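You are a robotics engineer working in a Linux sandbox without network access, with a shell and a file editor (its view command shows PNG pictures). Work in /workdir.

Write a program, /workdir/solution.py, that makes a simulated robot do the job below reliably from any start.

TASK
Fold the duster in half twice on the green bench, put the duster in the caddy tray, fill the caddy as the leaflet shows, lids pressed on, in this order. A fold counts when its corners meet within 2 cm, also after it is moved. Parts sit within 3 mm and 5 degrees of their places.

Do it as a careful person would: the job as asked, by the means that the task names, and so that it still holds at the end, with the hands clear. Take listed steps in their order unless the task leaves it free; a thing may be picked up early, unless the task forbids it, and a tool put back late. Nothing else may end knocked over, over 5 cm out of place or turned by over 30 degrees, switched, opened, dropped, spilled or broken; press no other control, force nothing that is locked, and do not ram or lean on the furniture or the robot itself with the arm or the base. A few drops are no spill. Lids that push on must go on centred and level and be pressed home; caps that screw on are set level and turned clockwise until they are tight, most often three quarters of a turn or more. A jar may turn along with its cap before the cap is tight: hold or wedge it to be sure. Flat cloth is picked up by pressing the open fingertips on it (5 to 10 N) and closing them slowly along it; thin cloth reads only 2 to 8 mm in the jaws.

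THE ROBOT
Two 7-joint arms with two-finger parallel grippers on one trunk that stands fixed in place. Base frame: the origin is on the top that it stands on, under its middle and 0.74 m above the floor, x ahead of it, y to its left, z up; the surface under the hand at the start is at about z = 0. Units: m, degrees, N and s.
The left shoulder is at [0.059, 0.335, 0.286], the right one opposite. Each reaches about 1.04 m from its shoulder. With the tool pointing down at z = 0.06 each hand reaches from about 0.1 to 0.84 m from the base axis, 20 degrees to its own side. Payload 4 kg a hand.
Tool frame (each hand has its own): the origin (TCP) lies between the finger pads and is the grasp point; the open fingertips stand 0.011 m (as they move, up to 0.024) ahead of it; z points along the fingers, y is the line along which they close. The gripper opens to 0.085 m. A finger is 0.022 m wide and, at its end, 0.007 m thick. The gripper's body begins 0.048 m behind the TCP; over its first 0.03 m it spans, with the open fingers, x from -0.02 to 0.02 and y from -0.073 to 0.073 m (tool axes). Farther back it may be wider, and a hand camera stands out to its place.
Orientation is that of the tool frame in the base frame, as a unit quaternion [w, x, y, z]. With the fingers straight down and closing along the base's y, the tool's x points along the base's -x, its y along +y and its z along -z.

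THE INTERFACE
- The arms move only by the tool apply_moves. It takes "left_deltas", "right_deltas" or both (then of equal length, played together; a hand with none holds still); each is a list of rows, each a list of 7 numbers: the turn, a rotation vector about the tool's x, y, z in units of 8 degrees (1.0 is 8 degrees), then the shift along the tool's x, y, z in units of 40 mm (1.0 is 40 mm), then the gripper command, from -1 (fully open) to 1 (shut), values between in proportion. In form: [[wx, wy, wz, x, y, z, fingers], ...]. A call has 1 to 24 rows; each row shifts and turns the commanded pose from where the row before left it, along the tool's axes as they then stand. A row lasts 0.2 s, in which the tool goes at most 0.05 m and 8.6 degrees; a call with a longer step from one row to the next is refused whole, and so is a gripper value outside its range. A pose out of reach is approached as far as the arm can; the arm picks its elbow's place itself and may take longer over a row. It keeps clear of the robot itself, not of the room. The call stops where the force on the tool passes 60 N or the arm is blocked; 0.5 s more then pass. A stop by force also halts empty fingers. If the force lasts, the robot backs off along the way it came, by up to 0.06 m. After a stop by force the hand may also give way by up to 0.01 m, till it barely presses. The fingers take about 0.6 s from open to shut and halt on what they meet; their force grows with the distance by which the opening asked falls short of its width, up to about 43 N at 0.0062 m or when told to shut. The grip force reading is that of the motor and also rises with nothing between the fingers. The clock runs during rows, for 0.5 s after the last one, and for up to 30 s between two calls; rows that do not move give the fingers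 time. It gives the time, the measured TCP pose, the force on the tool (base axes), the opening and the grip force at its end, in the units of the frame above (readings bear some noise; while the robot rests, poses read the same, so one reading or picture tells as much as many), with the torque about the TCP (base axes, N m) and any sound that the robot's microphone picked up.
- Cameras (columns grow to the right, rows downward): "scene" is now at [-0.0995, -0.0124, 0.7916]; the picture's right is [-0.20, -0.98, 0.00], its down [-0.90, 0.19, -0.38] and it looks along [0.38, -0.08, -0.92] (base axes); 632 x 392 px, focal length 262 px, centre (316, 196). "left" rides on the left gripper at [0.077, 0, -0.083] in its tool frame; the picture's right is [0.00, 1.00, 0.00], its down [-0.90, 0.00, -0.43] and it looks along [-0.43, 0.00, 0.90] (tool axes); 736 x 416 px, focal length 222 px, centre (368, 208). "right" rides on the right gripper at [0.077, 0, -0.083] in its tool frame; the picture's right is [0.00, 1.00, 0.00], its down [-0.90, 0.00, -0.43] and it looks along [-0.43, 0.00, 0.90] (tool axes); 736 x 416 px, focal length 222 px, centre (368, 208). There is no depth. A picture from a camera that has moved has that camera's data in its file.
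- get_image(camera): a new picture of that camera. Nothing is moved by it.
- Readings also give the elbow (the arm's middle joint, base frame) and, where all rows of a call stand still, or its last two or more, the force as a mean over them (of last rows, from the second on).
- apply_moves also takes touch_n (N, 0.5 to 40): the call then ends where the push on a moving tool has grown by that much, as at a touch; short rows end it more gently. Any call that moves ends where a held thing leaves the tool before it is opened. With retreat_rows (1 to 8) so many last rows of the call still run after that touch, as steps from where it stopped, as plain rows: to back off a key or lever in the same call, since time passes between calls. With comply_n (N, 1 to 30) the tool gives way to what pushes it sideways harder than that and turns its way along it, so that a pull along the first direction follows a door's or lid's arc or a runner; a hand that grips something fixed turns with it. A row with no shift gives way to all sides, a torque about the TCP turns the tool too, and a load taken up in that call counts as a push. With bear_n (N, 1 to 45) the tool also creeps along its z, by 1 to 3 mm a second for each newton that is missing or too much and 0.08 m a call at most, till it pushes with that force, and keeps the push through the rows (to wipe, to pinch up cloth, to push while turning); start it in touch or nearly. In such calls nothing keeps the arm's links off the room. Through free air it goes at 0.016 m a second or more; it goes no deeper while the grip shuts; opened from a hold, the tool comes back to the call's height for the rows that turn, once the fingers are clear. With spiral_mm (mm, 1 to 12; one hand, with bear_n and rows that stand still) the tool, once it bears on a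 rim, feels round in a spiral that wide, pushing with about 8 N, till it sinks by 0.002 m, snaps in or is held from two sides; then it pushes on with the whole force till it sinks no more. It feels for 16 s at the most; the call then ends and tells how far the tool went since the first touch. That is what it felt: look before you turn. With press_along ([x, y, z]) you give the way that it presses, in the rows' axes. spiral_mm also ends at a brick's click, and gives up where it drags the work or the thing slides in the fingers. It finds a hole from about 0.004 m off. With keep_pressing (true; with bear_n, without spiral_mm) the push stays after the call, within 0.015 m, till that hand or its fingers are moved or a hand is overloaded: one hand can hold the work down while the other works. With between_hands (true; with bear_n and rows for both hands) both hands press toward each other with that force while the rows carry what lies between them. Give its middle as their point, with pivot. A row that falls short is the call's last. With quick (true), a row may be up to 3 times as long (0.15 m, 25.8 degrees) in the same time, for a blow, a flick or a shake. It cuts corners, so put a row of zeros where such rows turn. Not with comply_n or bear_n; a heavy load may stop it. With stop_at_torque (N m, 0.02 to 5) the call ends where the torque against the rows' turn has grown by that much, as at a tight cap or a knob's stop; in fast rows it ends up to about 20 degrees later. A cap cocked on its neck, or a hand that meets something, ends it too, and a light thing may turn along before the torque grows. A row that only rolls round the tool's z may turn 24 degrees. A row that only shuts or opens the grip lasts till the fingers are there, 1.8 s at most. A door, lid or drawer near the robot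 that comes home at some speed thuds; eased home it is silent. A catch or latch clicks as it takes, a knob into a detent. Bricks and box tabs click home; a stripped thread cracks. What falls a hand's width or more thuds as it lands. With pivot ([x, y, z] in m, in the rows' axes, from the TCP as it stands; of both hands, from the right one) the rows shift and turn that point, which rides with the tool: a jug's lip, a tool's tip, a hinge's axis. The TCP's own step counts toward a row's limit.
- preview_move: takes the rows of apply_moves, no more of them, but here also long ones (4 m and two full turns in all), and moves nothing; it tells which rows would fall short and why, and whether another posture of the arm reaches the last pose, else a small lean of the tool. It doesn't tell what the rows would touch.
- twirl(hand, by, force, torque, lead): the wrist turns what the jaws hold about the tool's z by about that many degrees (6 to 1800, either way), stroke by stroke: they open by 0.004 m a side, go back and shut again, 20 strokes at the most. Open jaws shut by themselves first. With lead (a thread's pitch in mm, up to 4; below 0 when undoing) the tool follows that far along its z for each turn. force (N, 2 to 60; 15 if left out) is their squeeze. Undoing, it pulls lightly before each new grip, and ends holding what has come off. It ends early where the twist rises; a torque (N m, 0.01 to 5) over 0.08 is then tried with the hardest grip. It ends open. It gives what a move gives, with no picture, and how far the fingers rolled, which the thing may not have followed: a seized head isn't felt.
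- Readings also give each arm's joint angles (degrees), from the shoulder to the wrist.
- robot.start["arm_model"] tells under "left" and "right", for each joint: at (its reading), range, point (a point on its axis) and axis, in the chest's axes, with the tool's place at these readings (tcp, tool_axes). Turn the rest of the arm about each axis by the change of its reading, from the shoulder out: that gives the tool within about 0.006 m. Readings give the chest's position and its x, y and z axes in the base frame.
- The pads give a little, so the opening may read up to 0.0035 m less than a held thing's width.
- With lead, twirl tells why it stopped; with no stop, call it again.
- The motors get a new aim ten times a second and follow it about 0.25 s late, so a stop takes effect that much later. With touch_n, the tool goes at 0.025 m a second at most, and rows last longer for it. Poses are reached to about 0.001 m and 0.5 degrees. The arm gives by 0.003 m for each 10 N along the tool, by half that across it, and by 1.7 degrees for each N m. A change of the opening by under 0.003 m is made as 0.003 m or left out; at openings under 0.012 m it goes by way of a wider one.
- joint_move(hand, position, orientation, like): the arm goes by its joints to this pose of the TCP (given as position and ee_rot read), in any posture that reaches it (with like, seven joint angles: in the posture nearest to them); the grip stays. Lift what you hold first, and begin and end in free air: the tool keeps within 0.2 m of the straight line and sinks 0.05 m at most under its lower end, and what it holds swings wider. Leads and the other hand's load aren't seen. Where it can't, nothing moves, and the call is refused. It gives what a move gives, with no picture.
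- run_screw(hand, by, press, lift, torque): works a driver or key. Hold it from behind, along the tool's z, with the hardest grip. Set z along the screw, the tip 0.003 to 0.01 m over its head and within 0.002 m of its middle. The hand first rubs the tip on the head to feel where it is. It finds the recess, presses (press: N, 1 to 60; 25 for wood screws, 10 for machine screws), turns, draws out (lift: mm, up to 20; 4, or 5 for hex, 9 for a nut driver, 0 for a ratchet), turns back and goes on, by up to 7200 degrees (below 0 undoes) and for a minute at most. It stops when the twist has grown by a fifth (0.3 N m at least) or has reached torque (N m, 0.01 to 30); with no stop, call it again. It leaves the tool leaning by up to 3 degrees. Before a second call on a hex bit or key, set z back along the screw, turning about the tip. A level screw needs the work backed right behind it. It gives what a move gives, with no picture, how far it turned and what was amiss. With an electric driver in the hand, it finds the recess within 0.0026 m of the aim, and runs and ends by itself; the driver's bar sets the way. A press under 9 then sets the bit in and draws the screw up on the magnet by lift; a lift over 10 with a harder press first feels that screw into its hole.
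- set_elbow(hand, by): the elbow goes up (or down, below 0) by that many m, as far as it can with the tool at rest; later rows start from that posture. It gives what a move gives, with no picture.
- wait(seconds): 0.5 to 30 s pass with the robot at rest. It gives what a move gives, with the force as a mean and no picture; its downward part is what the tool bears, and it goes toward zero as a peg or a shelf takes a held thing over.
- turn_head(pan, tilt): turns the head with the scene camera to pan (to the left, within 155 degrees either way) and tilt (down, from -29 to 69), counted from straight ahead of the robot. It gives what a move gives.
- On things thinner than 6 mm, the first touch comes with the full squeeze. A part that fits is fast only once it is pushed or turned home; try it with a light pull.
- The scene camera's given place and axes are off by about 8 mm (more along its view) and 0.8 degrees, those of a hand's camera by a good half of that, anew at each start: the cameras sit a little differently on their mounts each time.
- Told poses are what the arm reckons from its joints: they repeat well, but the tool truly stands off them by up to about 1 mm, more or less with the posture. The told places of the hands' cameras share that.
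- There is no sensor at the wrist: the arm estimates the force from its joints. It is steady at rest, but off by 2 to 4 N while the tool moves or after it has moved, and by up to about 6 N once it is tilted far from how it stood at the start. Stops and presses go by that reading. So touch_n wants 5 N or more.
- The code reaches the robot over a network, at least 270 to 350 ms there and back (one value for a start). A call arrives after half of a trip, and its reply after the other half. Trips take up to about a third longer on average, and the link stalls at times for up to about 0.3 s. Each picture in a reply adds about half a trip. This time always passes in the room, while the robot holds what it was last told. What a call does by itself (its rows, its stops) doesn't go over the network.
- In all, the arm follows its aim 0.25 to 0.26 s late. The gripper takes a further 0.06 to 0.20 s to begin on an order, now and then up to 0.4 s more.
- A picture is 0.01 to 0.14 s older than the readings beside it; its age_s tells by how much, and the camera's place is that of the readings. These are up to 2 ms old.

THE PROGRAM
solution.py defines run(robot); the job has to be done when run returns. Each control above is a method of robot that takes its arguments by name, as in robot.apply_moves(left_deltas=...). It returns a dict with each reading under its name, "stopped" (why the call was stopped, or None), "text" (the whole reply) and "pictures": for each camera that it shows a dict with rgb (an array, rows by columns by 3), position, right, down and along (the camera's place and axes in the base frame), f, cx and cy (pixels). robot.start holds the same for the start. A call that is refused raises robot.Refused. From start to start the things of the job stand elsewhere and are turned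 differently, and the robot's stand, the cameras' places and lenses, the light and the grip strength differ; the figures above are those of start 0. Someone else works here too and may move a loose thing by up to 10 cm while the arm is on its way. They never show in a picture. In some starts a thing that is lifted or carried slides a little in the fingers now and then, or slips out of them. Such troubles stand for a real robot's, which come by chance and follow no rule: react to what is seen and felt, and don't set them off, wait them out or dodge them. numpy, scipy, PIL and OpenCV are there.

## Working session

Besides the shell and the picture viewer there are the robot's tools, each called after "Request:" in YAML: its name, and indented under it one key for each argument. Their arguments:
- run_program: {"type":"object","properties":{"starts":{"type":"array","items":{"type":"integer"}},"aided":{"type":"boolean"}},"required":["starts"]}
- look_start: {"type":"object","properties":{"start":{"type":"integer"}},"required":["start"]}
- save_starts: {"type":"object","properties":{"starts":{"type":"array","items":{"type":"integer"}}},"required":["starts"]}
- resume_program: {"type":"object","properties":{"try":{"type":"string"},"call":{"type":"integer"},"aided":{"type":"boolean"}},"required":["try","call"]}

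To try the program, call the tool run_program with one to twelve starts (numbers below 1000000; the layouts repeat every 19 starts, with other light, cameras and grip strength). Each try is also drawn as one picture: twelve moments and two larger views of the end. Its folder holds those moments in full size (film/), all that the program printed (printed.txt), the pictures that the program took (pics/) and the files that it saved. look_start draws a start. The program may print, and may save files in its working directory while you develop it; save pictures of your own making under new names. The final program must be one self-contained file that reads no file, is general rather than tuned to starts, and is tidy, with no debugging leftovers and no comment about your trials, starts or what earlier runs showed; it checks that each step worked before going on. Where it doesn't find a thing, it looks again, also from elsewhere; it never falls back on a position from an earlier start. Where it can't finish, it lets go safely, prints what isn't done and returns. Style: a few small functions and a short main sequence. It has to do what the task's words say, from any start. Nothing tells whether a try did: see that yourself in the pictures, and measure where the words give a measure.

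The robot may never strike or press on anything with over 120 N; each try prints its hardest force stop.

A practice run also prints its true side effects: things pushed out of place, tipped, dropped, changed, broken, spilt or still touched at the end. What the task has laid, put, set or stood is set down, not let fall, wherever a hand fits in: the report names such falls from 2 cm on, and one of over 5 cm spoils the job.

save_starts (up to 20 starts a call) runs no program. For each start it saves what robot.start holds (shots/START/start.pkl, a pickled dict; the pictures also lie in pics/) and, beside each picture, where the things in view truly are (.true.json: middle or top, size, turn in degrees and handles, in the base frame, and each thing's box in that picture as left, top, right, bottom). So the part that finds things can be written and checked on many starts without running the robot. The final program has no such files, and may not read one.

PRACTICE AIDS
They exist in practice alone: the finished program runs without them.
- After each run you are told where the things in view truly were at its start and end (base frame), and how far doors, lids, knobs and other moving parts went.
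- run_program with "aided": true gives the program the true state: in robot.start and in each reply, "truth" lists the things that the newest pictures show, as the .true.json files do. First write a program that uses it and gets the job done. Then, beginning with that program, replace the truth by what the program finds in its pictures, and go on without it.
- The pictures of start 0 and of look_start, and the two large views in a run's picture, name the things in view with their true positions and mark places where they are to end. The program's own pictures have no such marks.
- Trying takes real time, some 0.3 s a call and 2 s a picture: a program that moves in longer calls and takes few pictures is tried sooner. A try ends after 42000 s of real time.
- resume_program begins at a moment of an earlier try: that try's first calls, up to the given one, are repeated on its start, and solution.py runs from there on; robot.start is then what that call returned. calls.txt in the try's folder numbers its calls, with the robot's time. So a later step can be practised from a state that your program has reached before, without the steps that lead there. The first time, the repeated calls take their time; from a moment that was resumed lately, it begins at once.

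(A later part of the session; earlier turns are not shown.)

```bash
cd /workdir && cat dev/exp25.py | head -60; ls runs | sed 's/_start.*//' | sort | uniq -c | awk '{printf "%s:%s ",$2,$1}'; for r in $(ls -d runs/0[4-7]*_*); do if grep -q "ACT.*=" $r/log.txt 2>/dev/null; then echo "$(basename $r) $(grep -h 'ACT' $r/log.txt | sed 's/.*ACT//' | cut -c1-50 | head -3| tr '\n' ' ') $(grep -ho 'GAP [0-9]*' $r/log.txt | tr '\n' ' ')"; fi; done
```

```text
import fcntl
def pop():
    with open('/workdir/dev/queue.txt','r+') as f:
        fcntl.flock(f,fcntl.LOCK_EX); L=f.read().splitlines(); f.seek(0); f.truncate(); f.write('\n'.join(L[1:])+'\n')
    return L[0].split()
EX=dict(up=30,back=3,lo=40,ro=45,rf=7,lf=5,stop=0,inl=25,inr=12,wait=40)
def pins(rig,tag,grips):
    rig.robot.get_image(camera='left'); C,t=tc(rig); a,b=(apply(grips[h],Z*fingertip(0)) for h in HANDS); v=unit(level(a-b)); u=np.cross(v,Z)
    log('    #',tag,rig.robot.n,[rig.width(h) for h in HANDS],'u',mm((C-a)@u),'v',mm((C-a)@v),'z',mm(C[:,2]))
def take_both_layers(rig, grips):
    def move(hand, height): rig.glide({hand: [shifted(grips[hand], height/1000 * Z)]}, 0.05)
    pins(rig,'start',grips)
    if EX.get('both'):
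        rig.jaws({'left':EX['lo']/1000,'right':EX['ro']/1000})
        if 'pre' in EX:
            move('left',40); f=on_top(rig,['right'],EX['rf']); rub(rig,['right'],EX['pre']/1000,f)
            if 're' in EX: move('right',30); move('right',3); rub(rig,['right'],EX['re']/1000,f)
            pins(rig,'right',grips); move('left',5)
        rows={h:np.c_[np.zeros((16,6)),np.pad(np.linspace(rig.command(h),1,12),(3,1),'edge')] for h in HANDS}; rig.opening.update(dict.fromkeys(HANDS,0))
        with suppress(Slipped): rig.play(rows,bear_n=EX['lf'])
        rig.play(dict.fromkeys(HANDS, [[0] * 6 + [1]])); pins(rig,'left',grips)
        if rig.width('left')<.0028: raise SystemExit
        return
    rig.jaws({'right':EX['ro']/1000}); shut_on(rig,['right'],on_top(rig,['right'],EX['rf']))
    rig.jaws({'left':EX['lo']/1000}); move('right',EX['up'])
    if EX['back']!=EX['up']: move('right',EX['back'])
    move('left',5)
    if EX.get('steps'):
        f=on_top(rig,['left'],EX['lf']); rig.play({'left':[[0]*6+[rig.command('left')]]*4},bear_n=f); pins(rig,'left',grips)
        for o in (.031,.022,.013): rub(rig,['left'],o,f); pins(rig,'left',grips)
    shut_on(rig,['left'],on_top(rig,['left'],EX['lf'])); pins(rig,'left',grips)
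    move('left',15); pins(rig,'lifted',grips)
    if EX['stop']: raise SystemExit
@guarded
def run(robot):
    src,*args=pop(); rig,m=resumed(robot,src); log('ACT',','.join(args)); EX.update({a.split('=')[0]:float(a.split('=')[1]) for a in args})
    view=overview(rig,m); vnote(rig,view)
    view=overview(rig,fold_again(rig,view)); vnote(rig,view)

def fold_again(rig, view):
    ends = (view.quad + np.roll(view.quad, -1, axis=0))[np.argsort(view.size)[2:]] / 2
    ends, end = ends[np.argsort(ends @ view.folds().sum(axis=0))], beside(rig, (rig.room.board[0, 3] + 0.39) / 2, 0.31)
    grips, up, down, off = halving(rig, ends + np.outer([-EX['inl']/1000, EX['inr']/1000], unit(ends[0] - ends[1])), end, 88)
    come_down(rig, view, grips, up + down + off, 0.045)
    if not EX.get('both'): rig.glide({"left": [shifted(rig.tool("left"), 0.04 * Z)]}, 0.08)
    take_both_layers(rig, grips)
    carry(rig, up); cnote(rig, 'hung', HANDS)
    carry(rig, down, 0.08); cnote(rig, 'laid', HANDS)
    raise SystemExit
002:1 003:1 004:1 005:4 006:1 007:1 008:3 009:3 010:4 011:1 012:6 013:10 014:2 015:12 016:8 017:1 018:1 019:1 020:12 021:12 022:12 023:12 024:12 025:12 026:1 027:12 028:12 029:12 030:12 031:8 032:8 033:12 034:12 035:12 036:12 037:12 038:12 039:10 040:10 041:1 042:11 043:10 044:8 045:6 046:12 047:12 048:12 049:12 050:8 051:1 052:1 053:1 054:1 055:1 056:1 057:1 058:1 059:1 060:1 061:1 062:1 063:10 064:1 065:1 066:1 067:1 068:1 069:1 070:1 071:12 072:1 073:1 074:1 075:1 076:1 077:1 078:1 079:12 080:1 081:1 082:1 083:1 084:1 085:1 086:1 087:1 088:1 089:1 090:1 091:1 092:1 093:1 094:12 064_start183  up=30,back=3  GAP  GAP 28 
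065_start183  up=30,back=30  GAP  GAP 57 
066_start183  up=18,back=18  GAP  GAP 24 
067_start183  up=18,back=18,steps=1,stop=1  GAP  
068_start183  inl=13  GAP  
069_start183  both=1,inl=15,lf=7  GAP  
070_start183  inl=18,lo=30,ro=36  GAP  
071_start0  lead=2  W[26,45,26,45]  redo  GAP  GAP 18 GAP 14 
071_start10  lead=0  W[23,56,20,16]  redo  GAP  GAP 28 GAP 27 
071_start11  lead=4  T77[62]  S-[23,23]  GAP  GAP 27 
071_start13  lead=2  W[24,48,19,43]  redo  GAP  GAP 23 GAP 20 
071_start14  lead=2  W[24,32,24,32]  redo  GAP  GAP 36 GAP 38 
071_start2  lead=0  W[19,51,19,51]  redo  GAP  GAP 30 GAP 26 
071_start4  lead=0  W[42,34,34,30]  GAP  GAP 11 GAP 8 
071_start5  lead=4  T40[48]  W[24,64,24,32]  GAP  GAP 31 GAP 30 
071_start6  lead=4  W[21,49,21,49]  redo  GAP  GAP 20 GAP 24 
071_start7  lead=0  W[23,53,23,48]  redo  GAP  GAP 23 GAP 22 
071_start8  lead=4  W[24,51,24,51]  redo  GAP  GAP 47 GAP 35 
071_start9  lead=2  W[40,56,40,51]  GAP  GAP 14 GAP 11 
072_start10  both=1,lo=66,ro=66,lf=7,inl=20  GAP  
073_start10  both=1,pre=22,lf=6,inl=20  GAP  
074_start10  both=1,pre=0,re=30,lf=6,inl=20  GAP  
075_start10  up=30  GAP  
076_start170  f=5  GAP 14 
077_start170  t0=9,t1=20,f=8  GAP 14 
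078_start170  o=54,a=13,b=37,t0=6,t1=17,f=8  GAP 14 
```

```bash
cd /workdir && cat > dev/t_shear.py <<'EOF'
import sys,re,glob,numpy as np; sys.path.insert(0,'/workdir/dev')
from rec import calls
N=np.linalg.norm
rows=[]
for run in sorted(sum([glob.glob(f'/workdir/runs/{x}_start*') for x in sys.argv[1:]],[])):
    L=open(run+'/log.txt').read(); m=re.search(r'VIEW (\d+) t \d+ L 2',L)
    if not m: continue
    try: C=calls(run)
    except Exception: continue
    def cor(n):
        for k in range(n,0,-1):
            t=[x for x in (C[k][2].get('truth') or []) if x['name']=='duster'] if C[k][2].get('cams') else []
            if t: return np.array(t[0]['own_corners'])*1000,t[0]['lies_open']
        return None,0
    c,_=cor(int(m[1]))
    if c is None: continue
    cy=None
    for k in range(1,30):
        for x in (C[k][2].get('truth') or []):
            if x['name']=='care caddy': cy=x['centre'][1]*1000
    out=[];last=None
    for l in L[:m.start()].splitlines():
        if v:=re.search(r'VIEW (\d+)',l):
            last,o=cor(int(v[1]))
            if o>.93: out.append(f"{N(last[0]-last[2]):.0f}/{N(last[1]-last[3]):.0f}")
        elif (v:=re.search(r'drag (\[.*?\]) (\[.*?\])',l)) and last is not None and cy is not None:
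            p=np.array(eval(v[1]))+[0,cy]; out.append('d%d'%np.argmin(N(last[:,:2]-p,axis=1)))
        elif v:=re.search(r'ACT (\w)',l): out.append(v[1])
    o=np.argsort(c@np.array([1,1,0])); near,far=o[:2],o[2:]
    pairs=[(a,b) for a in near for b in far if (a-b)%2]
    if len(pairs)!=2: continue
    u=c[far].mean(0)-c[near].mean(0); u/=N(u); v=np.cross([0,0,1],u)
    top,bot=sorted(pairs,key=lambda p:-c[list(p),2].sum()); d=c[list(top)]-c[list(bot)]
    sk=(d@u).mean()*(-1 if top[0]%2==0 else 1); sh=N(last[0]-last[2])-N(last[1]-last[3]); rows.append((sh,sk))
    print(run.split('/')[-1].replace('_start','/'),' '.join(out[-9:]),'| shear %.0f skew %.1f'%(sh,sk),'across',(d@v).round().astype(int))
R=np.array(rows); print(np.corrcoef(R.T)[0,1],np.polyfit(R[:,0],R[:,1],1))
EOF
python3 dev/t_shear.py 094 079 071 063 050 049
```

```text
049/132 P P d3 d2 421/342 d3 420/405 | shear 15 skew 7.8 across [-2  2]
050/126 P d3 d0 d3 419/369 d2 d3 417/409 | shear 9 skew 6.0 across [0 4]
050/130 d3 d2 S d1 d2 S d1 d2 419/406 | shear 13 skew 12.4 across [-9  7]
050/149 P d3 d2 417/340 d3 418/405 | shear 13 skew 7.4 across [0 2]
050/170 P d3 d0 d2 421/406 | shear 15 skew 8.5 across [2 2]
063/115 T d0 d1 d1 S d0 419/393 d2 420/399 | shear 21 skew 9.6 across [3 3]
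063/130 P d3 d2 T d3 419/407 | shear 12 skew 5.7 across [-4  4]
063/134 d3 d0 d2 d0 T d2 421/339 d3 422/408 | shear 14 skew 5.7 across [4 1]
063/145 P d3 d2 d3 419/401 d1 421/406 | shear 15 skew 7.1 across [-1  5]
063/151 382/412 d0 404/414 d1 401/415 T 393/411 d3 411/416 | shear -5 skew 0.6 across [7 4]
063/164 d0 415/402 d3 d1 d3 d1 413/409 d2 420/411 | shear 9 skew 5.3 across [3 3]
063/170 d1 d3 d2 s d3 d1 S d0 417/411 | shear 6 skew 3.2 across [4 4]
063/183 P d3 d0 T d3 d1 418/408 | shear 10 skew 4.2 across [1 6]
071/0 l d3 d0 420/405 d2 422/406 | shear 16 skew 5.7 across [ 1 -3]
071/10 l d3 d0 413/405 d2 421/406 | shear 15 skew 6.3 across [ 2 -4]
071/11 d0 T d1 d2 S d0 420/394 d2 421/409 | shear 13 skew 5.3 across [4 1]
071/13 l d3 d0 420/403 d1 421/413 | shear 8 skew 3.9 across [3 1]
071/14 d3 d2 422/400 d0 423/402 d2 424/403 d0 424/402 | shear 21 skew 9.2 across [3 2]
071/2 l d3 d0 d2 423/406 | shear 17 skew 6.4 across [ 3 -3]
071/4 l d3 d0 347/402 d1 387/414 d3 d0 417/412 | shear 5 skew 1.4 across [ 2 -1]
071/5 l d3 d0 364/404 d1 357/413 T d0 410/410 | shear 0 skew 2.1 across [3 1]
071/6 l d3 d0 421/398 d3 d2 423/407 | shear 17 skew 6.7 across [ 2 -3]
071/7 d3 d2 422/403 d3 d1 422/412 d0 d0 423/410 | shear 13 skew 4.6 across [3 1]
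071/8 l d3 d0 421/404 d2 422/404 d1 422/413 | shear 9 skew 5.0 across [5 2]
071/9 l d3 d0 d1 d3 416/417 | shear -1 skew 4.2 across [-6  1]
079/190 d3 d0 420/407 d2 422/406 | shear 16 skew 8.1 across [ 1 -1]
079/191 P P d3 d0 d2 419/350 d1 421/407 | shear 13 skew 7.4 across [0 2]
079/192 d3 d0 419/403 d1 d2 423/406 | shear 17 skew 6.7 across [ 3 -1]
079/193 d2 419/398 d3 d0 421/377 d2 422/401 d0 422/383 | shear 39 skew 7.1 across [ 6 -4]
079/195 d3 d0 364/403 d0 400/395 T d3 413/408 | shear 5 skew 5.0 across [1 1]
079/197 d0 d3 326/413 d0 369/413 T 378/411 d3 411/415 | shear -4 skew 0.4 across [3 6]
079/198 d3 d0 420/403 d2 423/405 d0 423/404 d2 423/405 | shear 18 skew 5.6 across [ 1 -5]
079/200 d3 d0 414/405 d2 420/406 d0 421/406 d1 421/413 | shear 8 skew 3.9 across [ 4 -1]
079/203 d3 d0 420/404 d1 420/413 | shear 7 skew 2.5 across [2 0]
079/206 P d3 d2 419/343 d3 420/403 d1 420/410 | shear 9 skew 3.5 across [-3  3]
094/190 d3 d0 420/405 d2 422/407 | shear 15 skew 6.0 across [ 0 -1]
094/193 420/399 d3 d0 422/373 d3 d2 422/402 d0 422/383 | shear 39 skew 6.0 across [ 6 -4]
094/211 d3 d0 418/402 d1 d2 423/406 d0 423/405 | shear 17 skew 5.7 across [ 5 -2]
094/213 d0 342/403 d3 d1 365/414 T 384/411 d0 411/413 | shear -1 skew 1.1 across [1 1]
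094/214 d3 d0 d2 420/403 d3 d1 421/412 | shear 9 skew 5.3 across [2 3]
094/215 d3 d0 419/395 d3 d2 424/405 | shear 19 skew 6.7 across [ 3 -4]
094/218 d3 d0 d1 d3 339/417 d0 417/415 | shear 3 skew -0.3 across [4 0]
094/220 d3 d0 d1 353/413 d0 416/412 d2 420/413 | shear 8 skew 2.1 across [4 1]
094/223 d3 d2 423/401 d0 423/402 d2 424/402 d0 424/403 | shear 21 skew 6.7 across [5 0]
094/224 d3 d0 d1 d3 d1 417/412 | shear 5 skew 4.2 across [2 2]
0.6614490888662472 [0.19132458 2.97382209]
```

```bash
cd /workdir && cat > dev/t_shear2.py <<'EOF'
import sys,re,glob,numpy as np; sys.path.insert(0,'/workdir/dev')
from rec import calls
N=np.linalg.norm
rows=[]
for run in sorted(sum([glob.glob(f'/workdir/runs/{x}_start*') for x in sys.argv[1:]],[])):
    L=open(run+'/log.txt').read()
    try: C=calls(run)
    except Exception: continue
    def cor(n):
        for k in range(n,0,-1):
            t=[x for x in (C[k][2].get('truth') or []) if x['name']=='duster'] if C[k][2].get('cams') else []
            if t: return np.array(t[0]['own_corners'])*1000,t[0]['lies_open']
        return None,0
    cy=None
    for k in range(1,min(30,len(C))):
        for x in (C[k][2].get('truth') or []):
            if x['name']=='care caddy': cy=x['centre'][1]*1000
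    last=None;act=None;lo=0
    for l in L.splitlines():
        if v:=re.search(r'VIEW (\d+)',l):
            c,o=cor(int(v[1]))
            D=lambda c:f"{N(c[0]-c[2]):.0f}/{N(c[1]-c[3]):.0f}"
            if o>.96 and act and last is not None: rows.append(f"{act} {D(last) if lo>.9 else '-'} > {D(c)} sides {N(c-np.roll(c,1,0),axis=1).round().astype(int)}")
            last,lo,act=c,o,None
        elif (v:=re.search(r'drag (\[.*?\]) (\[.*?\])',l)) and last is not None and cy is not None:
            p=np.array(eval(v[1]))+[0,cy]; w=np.array(eval(v[2]))+[0,cy]-p; k=np.argmin(N(last[:,:2]-p,axis=1)); d=(last[k]-last[k-2])[:2]
            act=f"d{k} len {N(w):3.0f} ang {np.degrees(np.arccos(w@d/N(w)/N(d))):2.0f}"
        elif v:=re.search(r'ACT (\w+)',l): act=v[1]
print('\n'.join(sorted(rows)))
EOF
python3 dev/t_shear2.py 094 079 071 063 050 049 048 047| grep -v '^d[02]'; python3 dev/t_shear2.py 094 079 | grep '^d[02]' | awk 'NR%2'
```

```text
T1 417/417 > 382/412 sides [294 292 286 253]
T18 401/415 > 393/411 sides [293 294 289 263]
T18 422/392 > 423/377 sides [268 296 296 273]
T18 423/387 > 422/372 sides [270 295 295 267]
T23 422/381 > 422/374 sides [271 295 295 268]
T24 369/413 > 378/411 sides [294 295 278 252]
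d1 len  55 ang 26 390/395 > 417/412 sides [292 297 296 288]
d1 len  65 ang 54 419/350 > 421/407 sides [291 295 295 290]
d1 len  67 ang  6 419/321 > 421/391 sides [280 297 295 278]
d1 len  68 ang 26 420/373 > 419/377 sides [283 272 292 281]
d1 len  71 ang 46 420/382 > 420/391 sides [282 295 293 277]
d1 len  74 ang 85 415/402 > 413/409 sides [293 295 286 288]
d1 len  76 ang 58 420/403 > 421/412 sides [294 297 297 291]
d1 len  76 ang 58 422/403 > 422/412 sides [295 296 296 292]
d1 len  79 ang 11 342/403 > 365/414 sides [295 296 278 238]
d1 len  80 ang 11 347/402 > 387/414 sides [294 296 287 257]
d1 len  80 ang 16 - > 353/413 sides [294 296 269 233]
d1 len  84 ang 16 418/325 > 419/391 sides [281 296 294 276]
d1 len  84 ang 59 419/380 > 422/410 sides [295 294 297 291]
d1 len  87 ang  4 - > 372/413 sides [294 297 283 240]
d1 len  89 ang 18 421/406 > 421/413 sides [296 296 296 291]
d1 len  94 ang  5 402/405 > 421/414 sides [297 295 295 293]
d1 len  98 ang  7 420/404 > 420/413 sides [294 295 296 293]
d1 len  98 ang  8 420/403 > 421/413 sides [296 294 297 293]
d1 len 106 ang  1 - > 420/409 sides [290 292 296 294]
d1 len 109 ang 66 422/404 > 422/413 sides [295 296 295 294]
d1 len 110 ang  5 - > 410/415 sides [278 297 298 294]
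d1 len 114 ang 42 404/414 > 401/415 sides [294 294 292 275]
d1 len 118 ang  0 400/410 > 410/415 sides [294 296 295 283]
d1 len 120 ang  5 - > 414/415 sides [293 294 295 291]
d1 len 126 ang 10 415/395 > 417/417 sides [291 296 296 296]
d1 len 136 ang 40 420/403 > 420/410 sides [296 292 296 290]
d1 len 174 ang 53 419/401 > 421/406 sides [295 289 295 289]
d1 len 207 ang 52 - > 417/415 sides [293 294 296 293]
d1 len 230 ang 75 - > 418/408 sides [294 288 293 293]
d3 len  22 ang 51 419/364 > 419/391 sides [297 264 289 296]
d3 len  26 ang 55 415/306 > 416/331 sides [297 231 250 295]
d3 len  29 ang 17 416/343 > 418/376 sides [297 252 281 297]
d3 len  40 ang 85 419/369 > 417/409 sides [291 290 292 295]
d3 len  54 ang 14 - > 403/360 sides [298 232 263 295]
d3 len  54 ang 50 378/411 > 411/415 sides [295 294 289 291]
d3 len  67 ang 49 - > 417/357 sides [294 253 261 293]
d3 len  72 ang 27 421/339 > 422/408 sides [296 292 292 293]
d3 len  73 ang 49 393/411 > 411/416 sides [295 293 292 290]
d3 len  78 ang 23 415/367 > 417/381 sides [294 252 291 294]
d3 len  80 ang  1 - > 413/408 sides [298 285 287 292]
d3 len  83 ang 50 387/407 > 400/410 sides [297 277 288 283]
d3 len 110 ang 26 417/415 > 417/417 sides [295 293 296 295]
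d3 len 118 ang 59 - > 419/364 sides [296 250 273 294]
d3 len 119 ang  8 - > 408/409 sides [292 291 280 292]
d3 len 120 ang  1 - > 407/414 sides [297 293 276 294]
d3 len 120 ang  3 380/403 > 416/417 sides [298 291 292 297]
d3 len 126 ang 78 416/341 > 419/407 sides [295 286 295 292]
d3 len 129 ang 87 419/338 > 420/406 sides [295 288 293 291]
d3 len 136 ang 93 417/340 > 418/405 sides [295 288 290 290]
d3 len 136 ang 93 419/343 > 420/403 sides [294 288 292 291]
d3 len 145 ang 34 - > 407/413 sides [295 280 293 291]
d3 len 151 ang 93 - > 419/401 sides [292 288 291 288]
d3 len 153 ang 92 421/342 > 420/405 sides [295 289 294 289]
d0 len  47 ang 51 326/413 > 369/413 sides [295 297 266 253]
d0 len  55 ang 40 423/377 > 422/387 sides [277 297 293 279]
d0 len  83 ang 51 384/411 > 411/413 sides [297 294 289 286]
d0 len  97 ang 46 421/391 > 423/387 sides [283 297 294 274]
d0 len 105 ang 69 339/417 > 417/415 sides [293 295 292 297]
d0 len 113 ang  3 423/401 > 423/402 sides [296 294 286 291]
d0 len 120 ang  0 423/405 > 423/404 sides [296 296 285 293]
d0 len 150 ang 61 422/390 > 420/382 sides [283 292 294 268]
d0 len 174 ang  7 - > 419/403 sides [291 295 288 287]
d0 len 175 ang  7 - > 420/407 sides [295 296 288 290]
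d0 len 190 ang 14 - > 414/405 sides [296 295 288 279]
d2 len  66 ang 36 422/378 > 422/381 sides [274 294 296 274]
d2 len  92 ang 13 422/387 > 423/384 sides [271 294 296 282]
d2 len 105 ang  5 419/395 > 424/405 sides [293 293 291 296]
d2 len 105 ang  6 419/403 > 423/406 sides [293 294 290 294]
d2 len 110 ang 22 - > 423/401 sides [291 290 290 294]
d2 len 114 ang  3 420/403 > 423/405 sides [294 292 290 295]
d2 len 116 ang 42 419/391 > 422/390 sides [279 295 294 281]
d2 len 120 ang  0 422/373 > 422/402 sides [290 291 290 295]
d2 len 120 ang  1 421/377 > 422/401 sides [290 290 290 294]
d2 len 139 ang 31 - > 420/403 sides [294 292 288 290]
```

```bash
cd /workdir && python3 dev/views.py 094 4 1.0 226:104,119,134,164,189 206:119,149,180 && grep -hE "VIEW|drag|ACT|room" runs/094_start226/log.txt | sed 's/^\[ *[0-9]*\]//' | cut -c1-200 | tail -16; grep -hE "VIEW|drag|ACT|room" runs/094_start206/log.txt | sed 's/^\[ *[0-9]*\]//' | cut -c1-200 | tail -10
```

```text
 VIEW 68 t 135 L None [399,367] [301,291,196,272] bl [17,9,33,6] w 24 hem 9 open 0.79 0h3 3-58 2-35 1h1
   drag [564,426] [650,560]
 VIEW 89 t 176 L None [503,457] [298,292,246,276] bl [6,8,4,28] w 26 hem 5 open 0.88 off [3,6,33,63] z[1,1,1,1] h-h
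   drag [367,311] [285,223]
 VIEW 104 t 200 L None [421,366] [298,293,266,283] bl [9,3,8,18] w 19 hem 5 open 0.93 off [7,5,4,54] z[1,1,1,1] hhh
   drag [293,508] [250,580]
 VIEW 119 t 223 L None [375,432] [293,292,290,292] bl [2,2,5,11] w 2 hem 5 open 1.0 off [1,2,3,19] z[1,1,1,1] hhh
   drag [534,563] [650,560]
 VIEW 134 t 248 L None [474,473] [291,294,292,290] bl [2,2,3,11] w 2 hem 5 open 1.0 off [2,3,2,18] z[1,1,1,1] hhh
   drag [288,380] [280,230]
 VIEW 149 t 275 L None [407,376] [294,292,284,290] bl [4,3,2,14] w 5 hem 5 open 0.98 off [5,1,2,21] z[1,1,1,1] hhh
   drag [255,509] [250,580]
 VIEW 164 t 297 L None [373,430] [293,293,291,292] bl [1,2,2,12] w 2 hem 5 open 1.0 off [3,3,2,20] z[1,1,1,1] hhh
 ACT S-[28,28]
 VIEW 189 t 358 L None [436,457] [287,251,296,243] bl [4,12,4,10] w 6 hem 5 open 0.85 off [7,12,2,18] z[1,1,1,1] hhh
   drag [330,300] [264,215]
   drag [632,279] [660,215]
   drag [350,287] [256,215]
 VIEW 149 t 317 L None [414,338] [243,289,295,293] bl [3,3,11,2] w 6 hem 5 open 0.89 off [2,19,10,0] z[1,1,1,2] hhh-
   drag [566,484] [653,567]
 VIEW 164 t 344 L None [506,427] [232,296,299,284] bl [2,7,9,3] w 4 hem 4 open 0.88 off [3,31,7,2] z[1,1,1,1] hhh-
   drag [622,284] [660,215]
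   drag [340,304] [280,230]
 VIEW 180 t 374 L None [434,358] [247,288,293,291] bl [3,2,10,2] w 5 hem 4 open 0.89 off [1,21,7,0] z[1,1,1,2] hhh-
   drag [564,226] [648,215]
   drag [582,508] [660,580]
```

View /workdir/v/a.png

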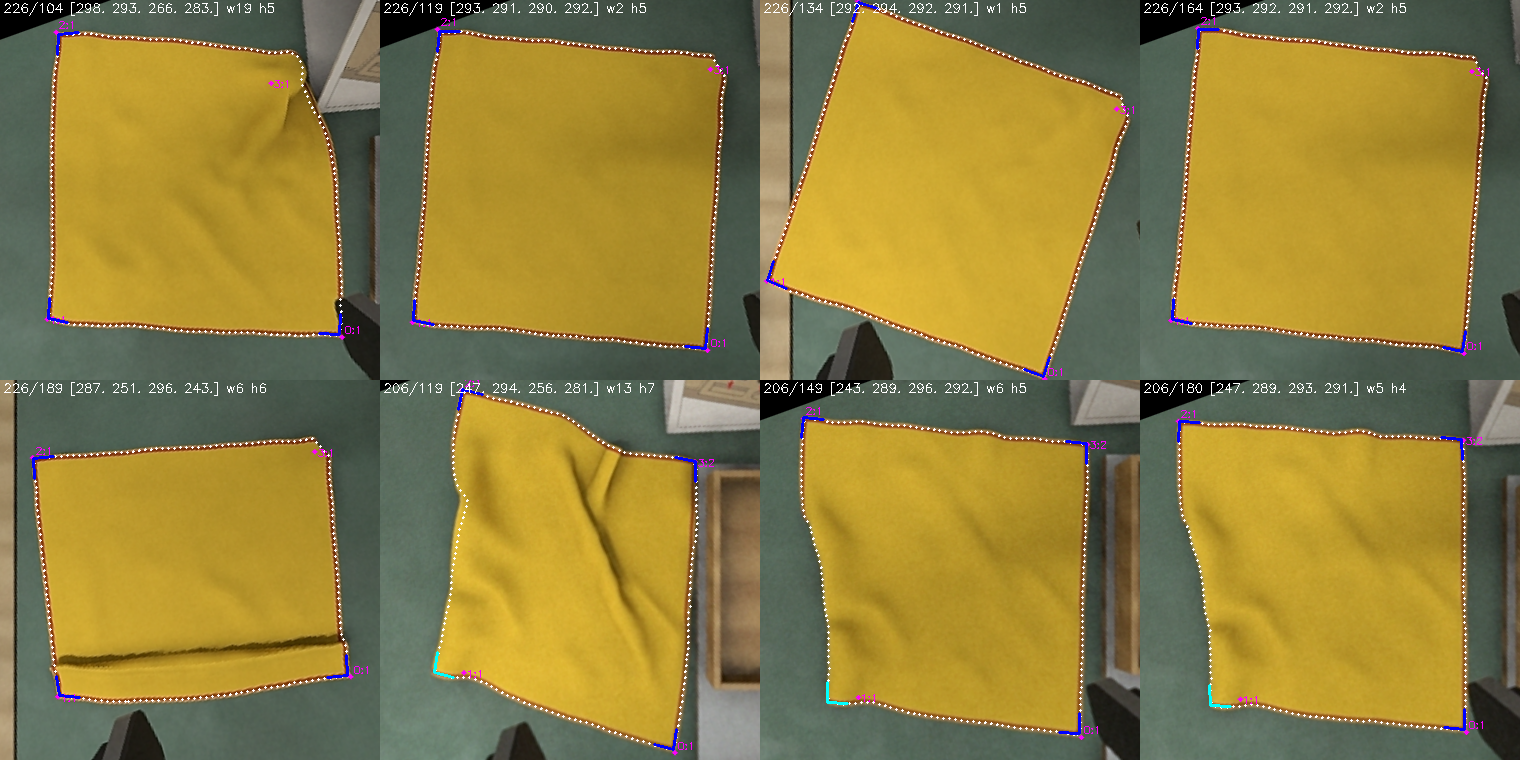

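```bash
cd /workdir && cat dev/exp24.py; for r in $(ls -d runs/05[1-9]_* runs/06[0-2]_*); do echo "$(basename $r) $(grep -hE 'ACT|VIEW' $r/log.txt | sed 's/.*ACT//; s/.*open/open/; s/ z\[.*\]//' | cut -c1-60 | head -7| tr '\n' ' ')"; done
```

```text
import fcntl
def pop():
    with open('/workdir/dev/queue.txt','r+') as f:
        fcntl.flock(f,fcntl.LOCK_EX); L=f.read().splitlines(); f.seek(0); f.truncate(); f.write('\n'.join(L[1:])+'\n')
    return L[0].split()
def tuck(rig,view,k):
    """outline point of the fold nearest to true corner k, and outward normal"""
    C,t=tc(rig); normals,hem=view.rim
    bare=ndimage.binary_opening(~hem,np.ones(15)); i=np.argmin(norm(view.outline-C[k])+9*~bare)
    near=bare&(norm(view.outline-view.outline[i])<.03)
    out=unit(normals[near].sum(axis=0)); p=view.outline[near].mean(axis=0); p=p+out*((view.outline[near]-p)@out).max()
    log('  tuck',k,mm(p),round(bearing(out)),'depth',mm((p-C[k])@out)); return level(p),out
def yaw_across(out): return (bearing(out)-35)%180+125
def roll(rig,view,p,out,force=8,n=2):
    yaw=yaw_across(out); up=lambda q,z: upright(rig,[level(q,z)],[yaw])
    come_down(rig,view,up(p-.012*out,.001),[up(p-.08*out,.001)],0)
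    for i in range(int(n)):
        q=p-(.012+.014*i)*out
        if i: rig.glide({'left':[shifted(rig.tool('left'),.012*Z),up(q,.016)['left'],up(q,.006)['left']]},.05)
        rig.play({"left": [[0] * 6 + [1]] * 6}, bear_n=force)
        rig.glide({"left": [up(q-.03*out,.001)['left']]}, 0.03, bear_n=force)
        cnote(rig,'rolled',['left'])
    rig.glide({"left": [shifted(rig.tool("left"), 0.07 * Z)]}, 0.08)
def turn_out(rig,view,p,out,inset=30,high=50,back=70,across=0,ret=0,zret=8,tilt=0):
    yaw=yaw_across(turn(Z,90*across)@out); q=p-inset/1000*out; b=back/1000
    def up(q,z,t=0): return holding(rig,[{'left':(level(q,z),yaw,t*out@heading(yaw),t*out@heading(yaw+90))}])[0]
    moves=[up(q,high/1000,tilt),up(q-.4*b*out,.55*high/1000,tilt),up(q-b*out,zret/1000,tilt)]
    more=[up(q+(ret/1000-b)*out,zret/1000,tilt),up(q+(ret/1000-b-.005)*out,.005)] if ret else []
    pinch(rig,view,up(q,0),moves+more)
    rel=lambda tag: log('    ',tag,mm([(tc(rig)[0][EX['k']]-tips_of(rig,['left'])[0])@out,tc(rig)[0][EX['k']][2]])) if rig.robot.get_image(camera='left') else 0
    carry(rig,moves[:1],.05); rel('up'); carry(rig,moves[1:],.05); rel('down')
    if more: carry(rig,more,.05); rel('back')
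    rub(rig,['left'],.045,on_top(rig,['left'],4))
    with suppress(Slipped): rig.glide({'left':[shifted(rig.tool('left'),.02*Z)]},.05)
    rig.glide({'left':[raised(rig.tool('left'),.085)]},.08)
EX={}
def cnote(*a): pass
@guarded
def run(robot):
    src,k,name,*args=pop(); rig,m=resumed(robot,src); EX['k']=int(k); log('ACT',name+','.join(args))
    view=overview(rig,m); vnote(rig,view)
    globals()[name](rig,view,*tuck(rig,view,int(k)),*map(float,args))
    view=overview(rig,view.middle); vnote(rig,view)
    view=overview(rig,draw_out(rig,view)); vnote(rig,view)
051_start151  roll8,2 open 0.94 off [0,57,3,21] hh open 0.9 off [6,71,8,22] hh open 0.93 off [2,63,2,21] hh 
052_start151  turn_out30,50,70,0 open 0.94 off [0,56,2,21] hh open 0.83 off [24,19,38,24] hhh open 0.84 off [24,10,35,21] hh 
053_start151  turn_out30,45,55,0,85,8,0 open 0.94 off [1,57,2,21] hh open 0.93 off [5,15,3,21] hhh open 0.99 off [3,2,3,21] hhh 
054_start151  turn_out27,45,55,1,85,8,0 open 0.94 off [0,57,2,21] hh open 0.9 off [6,34,4,23] hhh open 0.99 off [2,4,3,22] hhh 
055_start151  turn_out30,45,45,0,75,12,25 open 0.94 off [1,56,2,21] hh open 0.92 off [7,52,5,22] hh open 0.95 off [2,54,1,22] hh 
056_start151  turn_out24,40,50,0,70,8,0 open 0.94 off [1,56,2,21] hh open 0.95 off [2,19,2,22] hhh open 0.97 off [2,9,2,21] hhh 
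057_start151  turn_out27,40,50,1,70,8,0 open 0.94 off [1,56,2,21] hh 
058_start130  turn_out30,45,55,0,85,8,0 open 0.87 off [4,31,3,3] hhh- open 0.8 0h1 3h4 2h3 open 0.9 off [2,29,16,1] hhh- 
059_start130  turn_out27,45,55,1,85,8,0 open 0.87 off [4,31,3,3] hhh- open 0.87 off [2,34,11,1] hhh- open 0.91 off [1,42,16,2] hhh 
060_start130  turn_out68,105,115,0,0,8,0 open 0.87 off [4,31,3,3] hhh- open 0.56 0h2 0-61 3h2 2h2 1-31 open 0.59 0h2 3h2 2h1 1-4 1-43 
061_start130  turn_out72,105,115,1,0,8,0 open 0.87 off [4,31,3,3] hhh- open 0.62 3h3 2h1 open 0.69 3h2 2h2 0h2 
062_start130  turn_out58,75,95,0,95,8,0 open 0.87 off [4,31,3,4] hhh- open 0.74 0h2 3h3 2h1 1-17 open 0.94 off [1,24,4,1] hhh 
```

```bash
cd /workdir && cat > dev/exp32.py <<'EOF'
import fcntl
def pop():
    with open('/workdir/dev/queue.txt','r+') as f:
        fcntl.flock(f,fcntl.LOCK_EX); L=f.read().splitlines(); f.seek(0); f.truncate(); f.write('\n'.join(L[1:])+'\n')
    return L[0].split()
EX=dict(k=3,inset=35,across=1,high=35,back=40,tilt=0,low=8,o=45,ret=0)
def cnote(*a): pass
@guarded
def run(robot):
    src,*args=pop(); rig,m=resumed(robot,src); log('ACT',','.join(args)); EX.update({a.split('=')[0]:float(a.split('=')[1]) for a in args}); k=int(EX['k'])
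    view=overview(rig,m); vnote(rig,view); C,t=tc(rig)
    out=unit(level(C[k]-C[k-2])); p=level(view.outline[np.argmin(norm(view.outline-(C[k]+.01*out)))]); q=p-EX['inset']/1000*out; b=EX['back']/1000
    yaw=facing(turn(Z,90*EX['across'])@out)
    def up(q,z,t=0): return holding(rig,[{'left':(level(q,z),yaw,t*out@heading(yaw),t*out@heading(yaw+90))}])[0]
    def rel(tag):
        rig.robot.get_image(camera='left'); c=tc(rig)[0][k]; a=tips_of(rig,['left'])[0]; log('   #',tag,rig.robot.n,rig.width('left'),mm([(c-a)@out,c[2],a[2]]))
    h=EX['high']/1000; lo=EX['low']/1000
    moves=[up(q,.015),up(q,h,EX['tilt']),up(q-.5*b*out,(h+lo)/2,EX['tilt']),up(q-b*out,lo,EX['tilt']),up(q+(EX['ret']/1000-b)*out,.005)]
    come_down(rig,view,up(q,0),moves,EX['o']/1000); shut_on(rig,['left'],8); rel('shut')
    for i,mv in enumerate(moves): carry(rig,[mv],.05); rel(i)
    smooth_out(rig,['left'],0*out)
    view=overview(rig,view.middle); vnote(rig,view)
EOF
bash dev/build.sh dev/notes.py dev/exp_res.py dev/exp32.py; echo "094_start226 inset=32 across=1" > dev/queue.txt; sed -n 130,137p runs/094_start226/calls.txt | cut -c1-120; grep -h "VIEW 134" runs/094_start226/log.txt | cut -c1-80
```

```text
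DUPLICATES ['run', 'cnote']
130 242.3 s apply_moves
131 245.5 s apply_moves
132 245.8 s get_image
133 247.8 s apply_moves
134 248.1 s get_image
135 250.1 s apply_moves
136 254.3 s apply_moves
137 254.6 s get_image
[  447] VIEW 134 t 248 L None [474,473] [291,294,292,290] bl [2,2,3,11] w 2 hem 
```

Request:
resume_program:
  try: "094_start226"
  call: 134
  aided: true

```text
start 226: the program ran to its end; ended at 303 s after 37 calls; force stops 0; side effects: none; picture: runs/095_start226/film.png
truly, at the start (base frame, m): duster middle [0.287, 0.331, 0.019], its own corners [[0.209, 0.269, 0.007], [0.201, 0.356, 0.014], [0.368, 0.34, 0.001], [0.315, 0.235, 0.001]], 22% lying open; green bench top [0.325, -0.135, 0.0], turned 90.0 degrees; caddy tray top [0.365, -0.078, 0.018], turned 90.0 degrees; small oil bottle middle [0.415, -0.406, 0.053], turned -74.0 degrees; small cleaner bottle middle [0.536, -0.395, 0.015], turned -93.0 degrees; small cream bottle middle [0.281, -0.487, 0.015], turned -6.0 degrees; polish tin middle [0.149, 0.041, 0.022], turned -87.0 degrees; polish tin middle [0.157, -0.11, 0.026], turned 176.0 degrees; shine brush middle [0.206, -0.333, 0.028], turned 171.0 degrees; polish knob middle [0.235, -0.421, 0.035], turned -57.0 degrees; polish lid middle [0.2, -0.267, 0.017], turned 90.0 degrees; polish lid middle [0.2, -0.181, 0.017], turned 90.0 degrees; caddy leaflet middle [0.612, -0.114, 0.133], turned -85.0 degrees; care caddy middle [0.365, -0.157, 0.026], turned -90.0 degrees; caddy board middle [0.315, -0.205, 0.006], turned -90.0 degrees
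truly, at the end (base frame, m): duster middle [0.48, 0.309, 0.004], its own corners [[0.304, 0.207, 0.001], [0.391, 0.49, 0.001], [0.668, 0.386, 0.001], [0.563, 0.176, 0.001]], 89% lying open; green bench top [0.325, -0.135, 0.0], turned 90.0 degrees; caddy tray top [0.365, -0.078, 0.018], turned 90.0 degrees; small oil bottle middle [0.415, -0.406, 0.053], turned -74.0 degrees; small cleaner bottle middle [0.536, -0.395, 0.015], turned -93.0 degrees; small cream bottle middle [0.281, -0.487, 0.015], turned -6.0 degrees; polish tin middle [0.149, 0.041, 0.022], turned -87.0 degrees; polish tin middle [0.157, -0.11, 0.026], turned 176.0 degrees; shine brush middle [0.206, -0.333, 0.028], turned 171.0 degrees; polish knob middle [0.235, -0.421, 0.035], turned -57.0 degrees; polish lid middle [0.2, -0.267, 0.017], turned 90.0 degrees; polish lid middle [0.2, -0.181, 0.017], turned 90.0 degrees; care caddy middle [0.365, -0.157, 0.026], turned -90.0 degrees; caddy board middle [0.315, -0.205, 0.006], turned -90.0 degrees; caddy leaflet middle [0.612, -0.114, 0.133], turned -85.0 degrees; leather coin purse middle [0.355, 0.546, 0.008], turned -4.0 degrees
truly, parts that move: brown mailer right front ear turns from 90 (shut) to 0 (open) degrees: -0 at the start, -0 to -0 on the way, -0 at the end; brown mailer right outer wall turns from 90 (shut) to 0 (open) degrees: -0 at the start, -0 to -0 on the way, -0 at the end
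```

```bash
cd /workdir; grep -hE "VIEW|#|CRASH|ACT" runs/095_start226/log.txt | sed 's/^\[ *[0-9]*\]//' | cut -c1-200; ls runs/095_start226/pics | grep png | tr '\n' ' '; python3 - <<'EOF'
import cv2,glob,numpy as np
F=sorted(glob.glob('runs/095_start226/pics/*left.png'))[-9:-1]
ims=[cv2.resize(cv2.imread(f)[60:360,180:560],None,fx=1,fy=1) for f in F]
cv2.imwrite('v/a.png',np.vstack([np.hstack(ims[:4]),np.hstack(ims[4:])]))
EOF
```

```text
 ACT inset=32,across=1
 VIEW 10 t 256 L None [474,473] [292,293,291,290] bl [2,2,2,11] w 2 hem 5 open 1.0 off [2,2,2,18] z[1,1,1,1] hhh
    # shut 18 0.0021 [30,8,1]
    # 0 20 0.0021 [38,1,10]
    # 1 22 0.0021 [33,21,34]
    # 2 24 0.0021 [33,9,22]
    # 3 26 0.0021 [36,1,9]
    # 4 28 0.0021 [37,1,5]
 VIEW 37 t 302 L None [475,474] [299,305,258,252] bl [7,5,10,12] w 19 hem 5 open 0.89 off [4,3,6,22] z[1,1,1,1] hhhh
164_left.png 165_scene.png 166_left.png 167_right.png 168_left.png 172_left.png 174_left.png 178_left.png 184_left.png 186_left.png 188_left.png 190_left.png 192_left.png 194_left.png 202_left.png 204_left.png 
```

View /workdir/v/a.png

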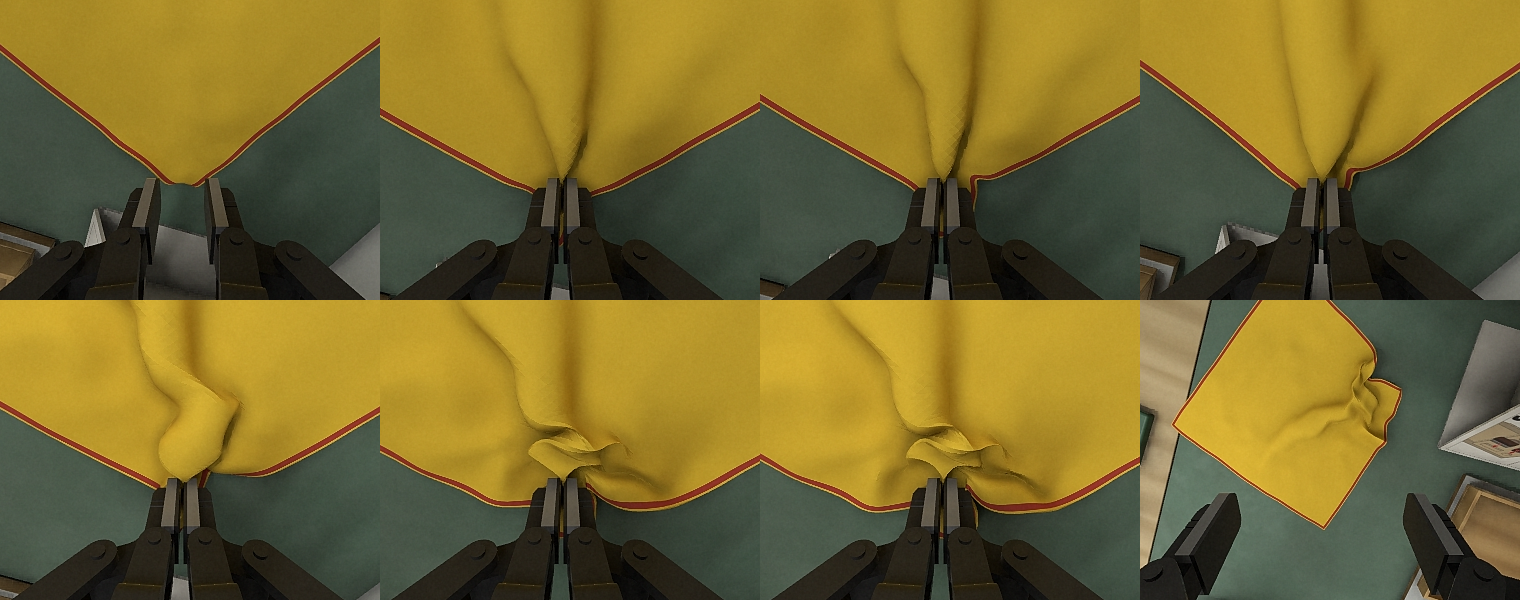

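```bash
cd /workdir && cat > dev/t_skew2.py <<'EOF'
import sys; sys.path.insert(0,'/workdir/dev')
from views import *
def lag(self,point,inward):
    depths=np.arange(0,.02,.0005); out=[]
    for s in (1,-1):
        along=s*np.cross(Z,inward)
        lines=point+(SIDE/2+.012-np.arange(0,.035,.0005)[:,None])*along+np.arange(.014,.04,.002)[:,None,None]*inward
        hem=self.at(self.any_hem,lines).mean(0); m=self.at(self.mask,lines).mean(0); h2=self.at(self.flat_hem,lines).mean(0)
        e=(1-m).sum()*.5; w=(hem+h2).clip(.2)-.2; i=np.flatnonzero(w>.35*w.max())
        out.append([(w@np.arange(70)*.5)/w.sum()-e,i[-1]*.5-e,(i[-1]-i[0])*.5])
    return np.subtract(*out)
for run in sorted(sum([glob.glob(f'/workdir/runs/{x}_start*') for x in sys.argv[1:]],[])):
    r,L=opened(run)
    for n in map(int,re.findall(r'VIEW (\d+) t \d+ L 2',L)):
        P,d=pair(r,n); V=TopView(P,centre(P,d)); c=np.array(d['own_corners'])*1000
        ends=(V.quad+np.roll(V.quad,-1,axis=0))[np.argsort(V.size)[2:]]/2; ends=ends[np.argsort(ends@V.folds().sum(axis=0))]
        inward=unit(ends[1]-ends[0]); u=np.cross(Z,inward)
        o=np.argsort(c@u); pairs=[(a,b) for a in o[:2] for b in o[2:] if (a-b)%2]; top,bot=sorted(pairs,key=lambda p:-c[list(p),2].sum())
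        print(run[-12:],round(bearing(u)),'top %.1f bot %.1f'%tuple((c[list(k)].mean(0)-1000*ends[0])@u for k in (top,bot)),lag(V,ends[0],inward).round(1))
EOF
python3 dev/t_skew2.py 094
```

```text
094_start190 45 top -2.5 bot 3.5 [2.6 5.  4. ]
094_start193 45 top -2.2 bot 3.8 [2.7 5.3 4.5]
094_start211 45 top -3.0 bot 2.7 [2.3 2.9 1.5]
094_start213 46 top -0.2 bot 0.8 [ 0.3 -0.2 -1. ]
094_start214 45 top -1.9 bot 3.4 [ 2.7  2.4 -0.5]
094_start215 46 top -3.2 bot 3.5 [3.1 6.  5. ]
094_start218 45 top -0.1 bot -0.4 [ 0.  -0.5 -1. ]
094_start220 45 top -1.3 bot 0.8 [ 1.9  1.5 -1.5]
094_start223 45 top -3.2 bot 3.5 [3.3 5.6 4.5]
094_start224 46 top 0.3 bot 4.5 [ 0.4 -0.1 -1. ]
```

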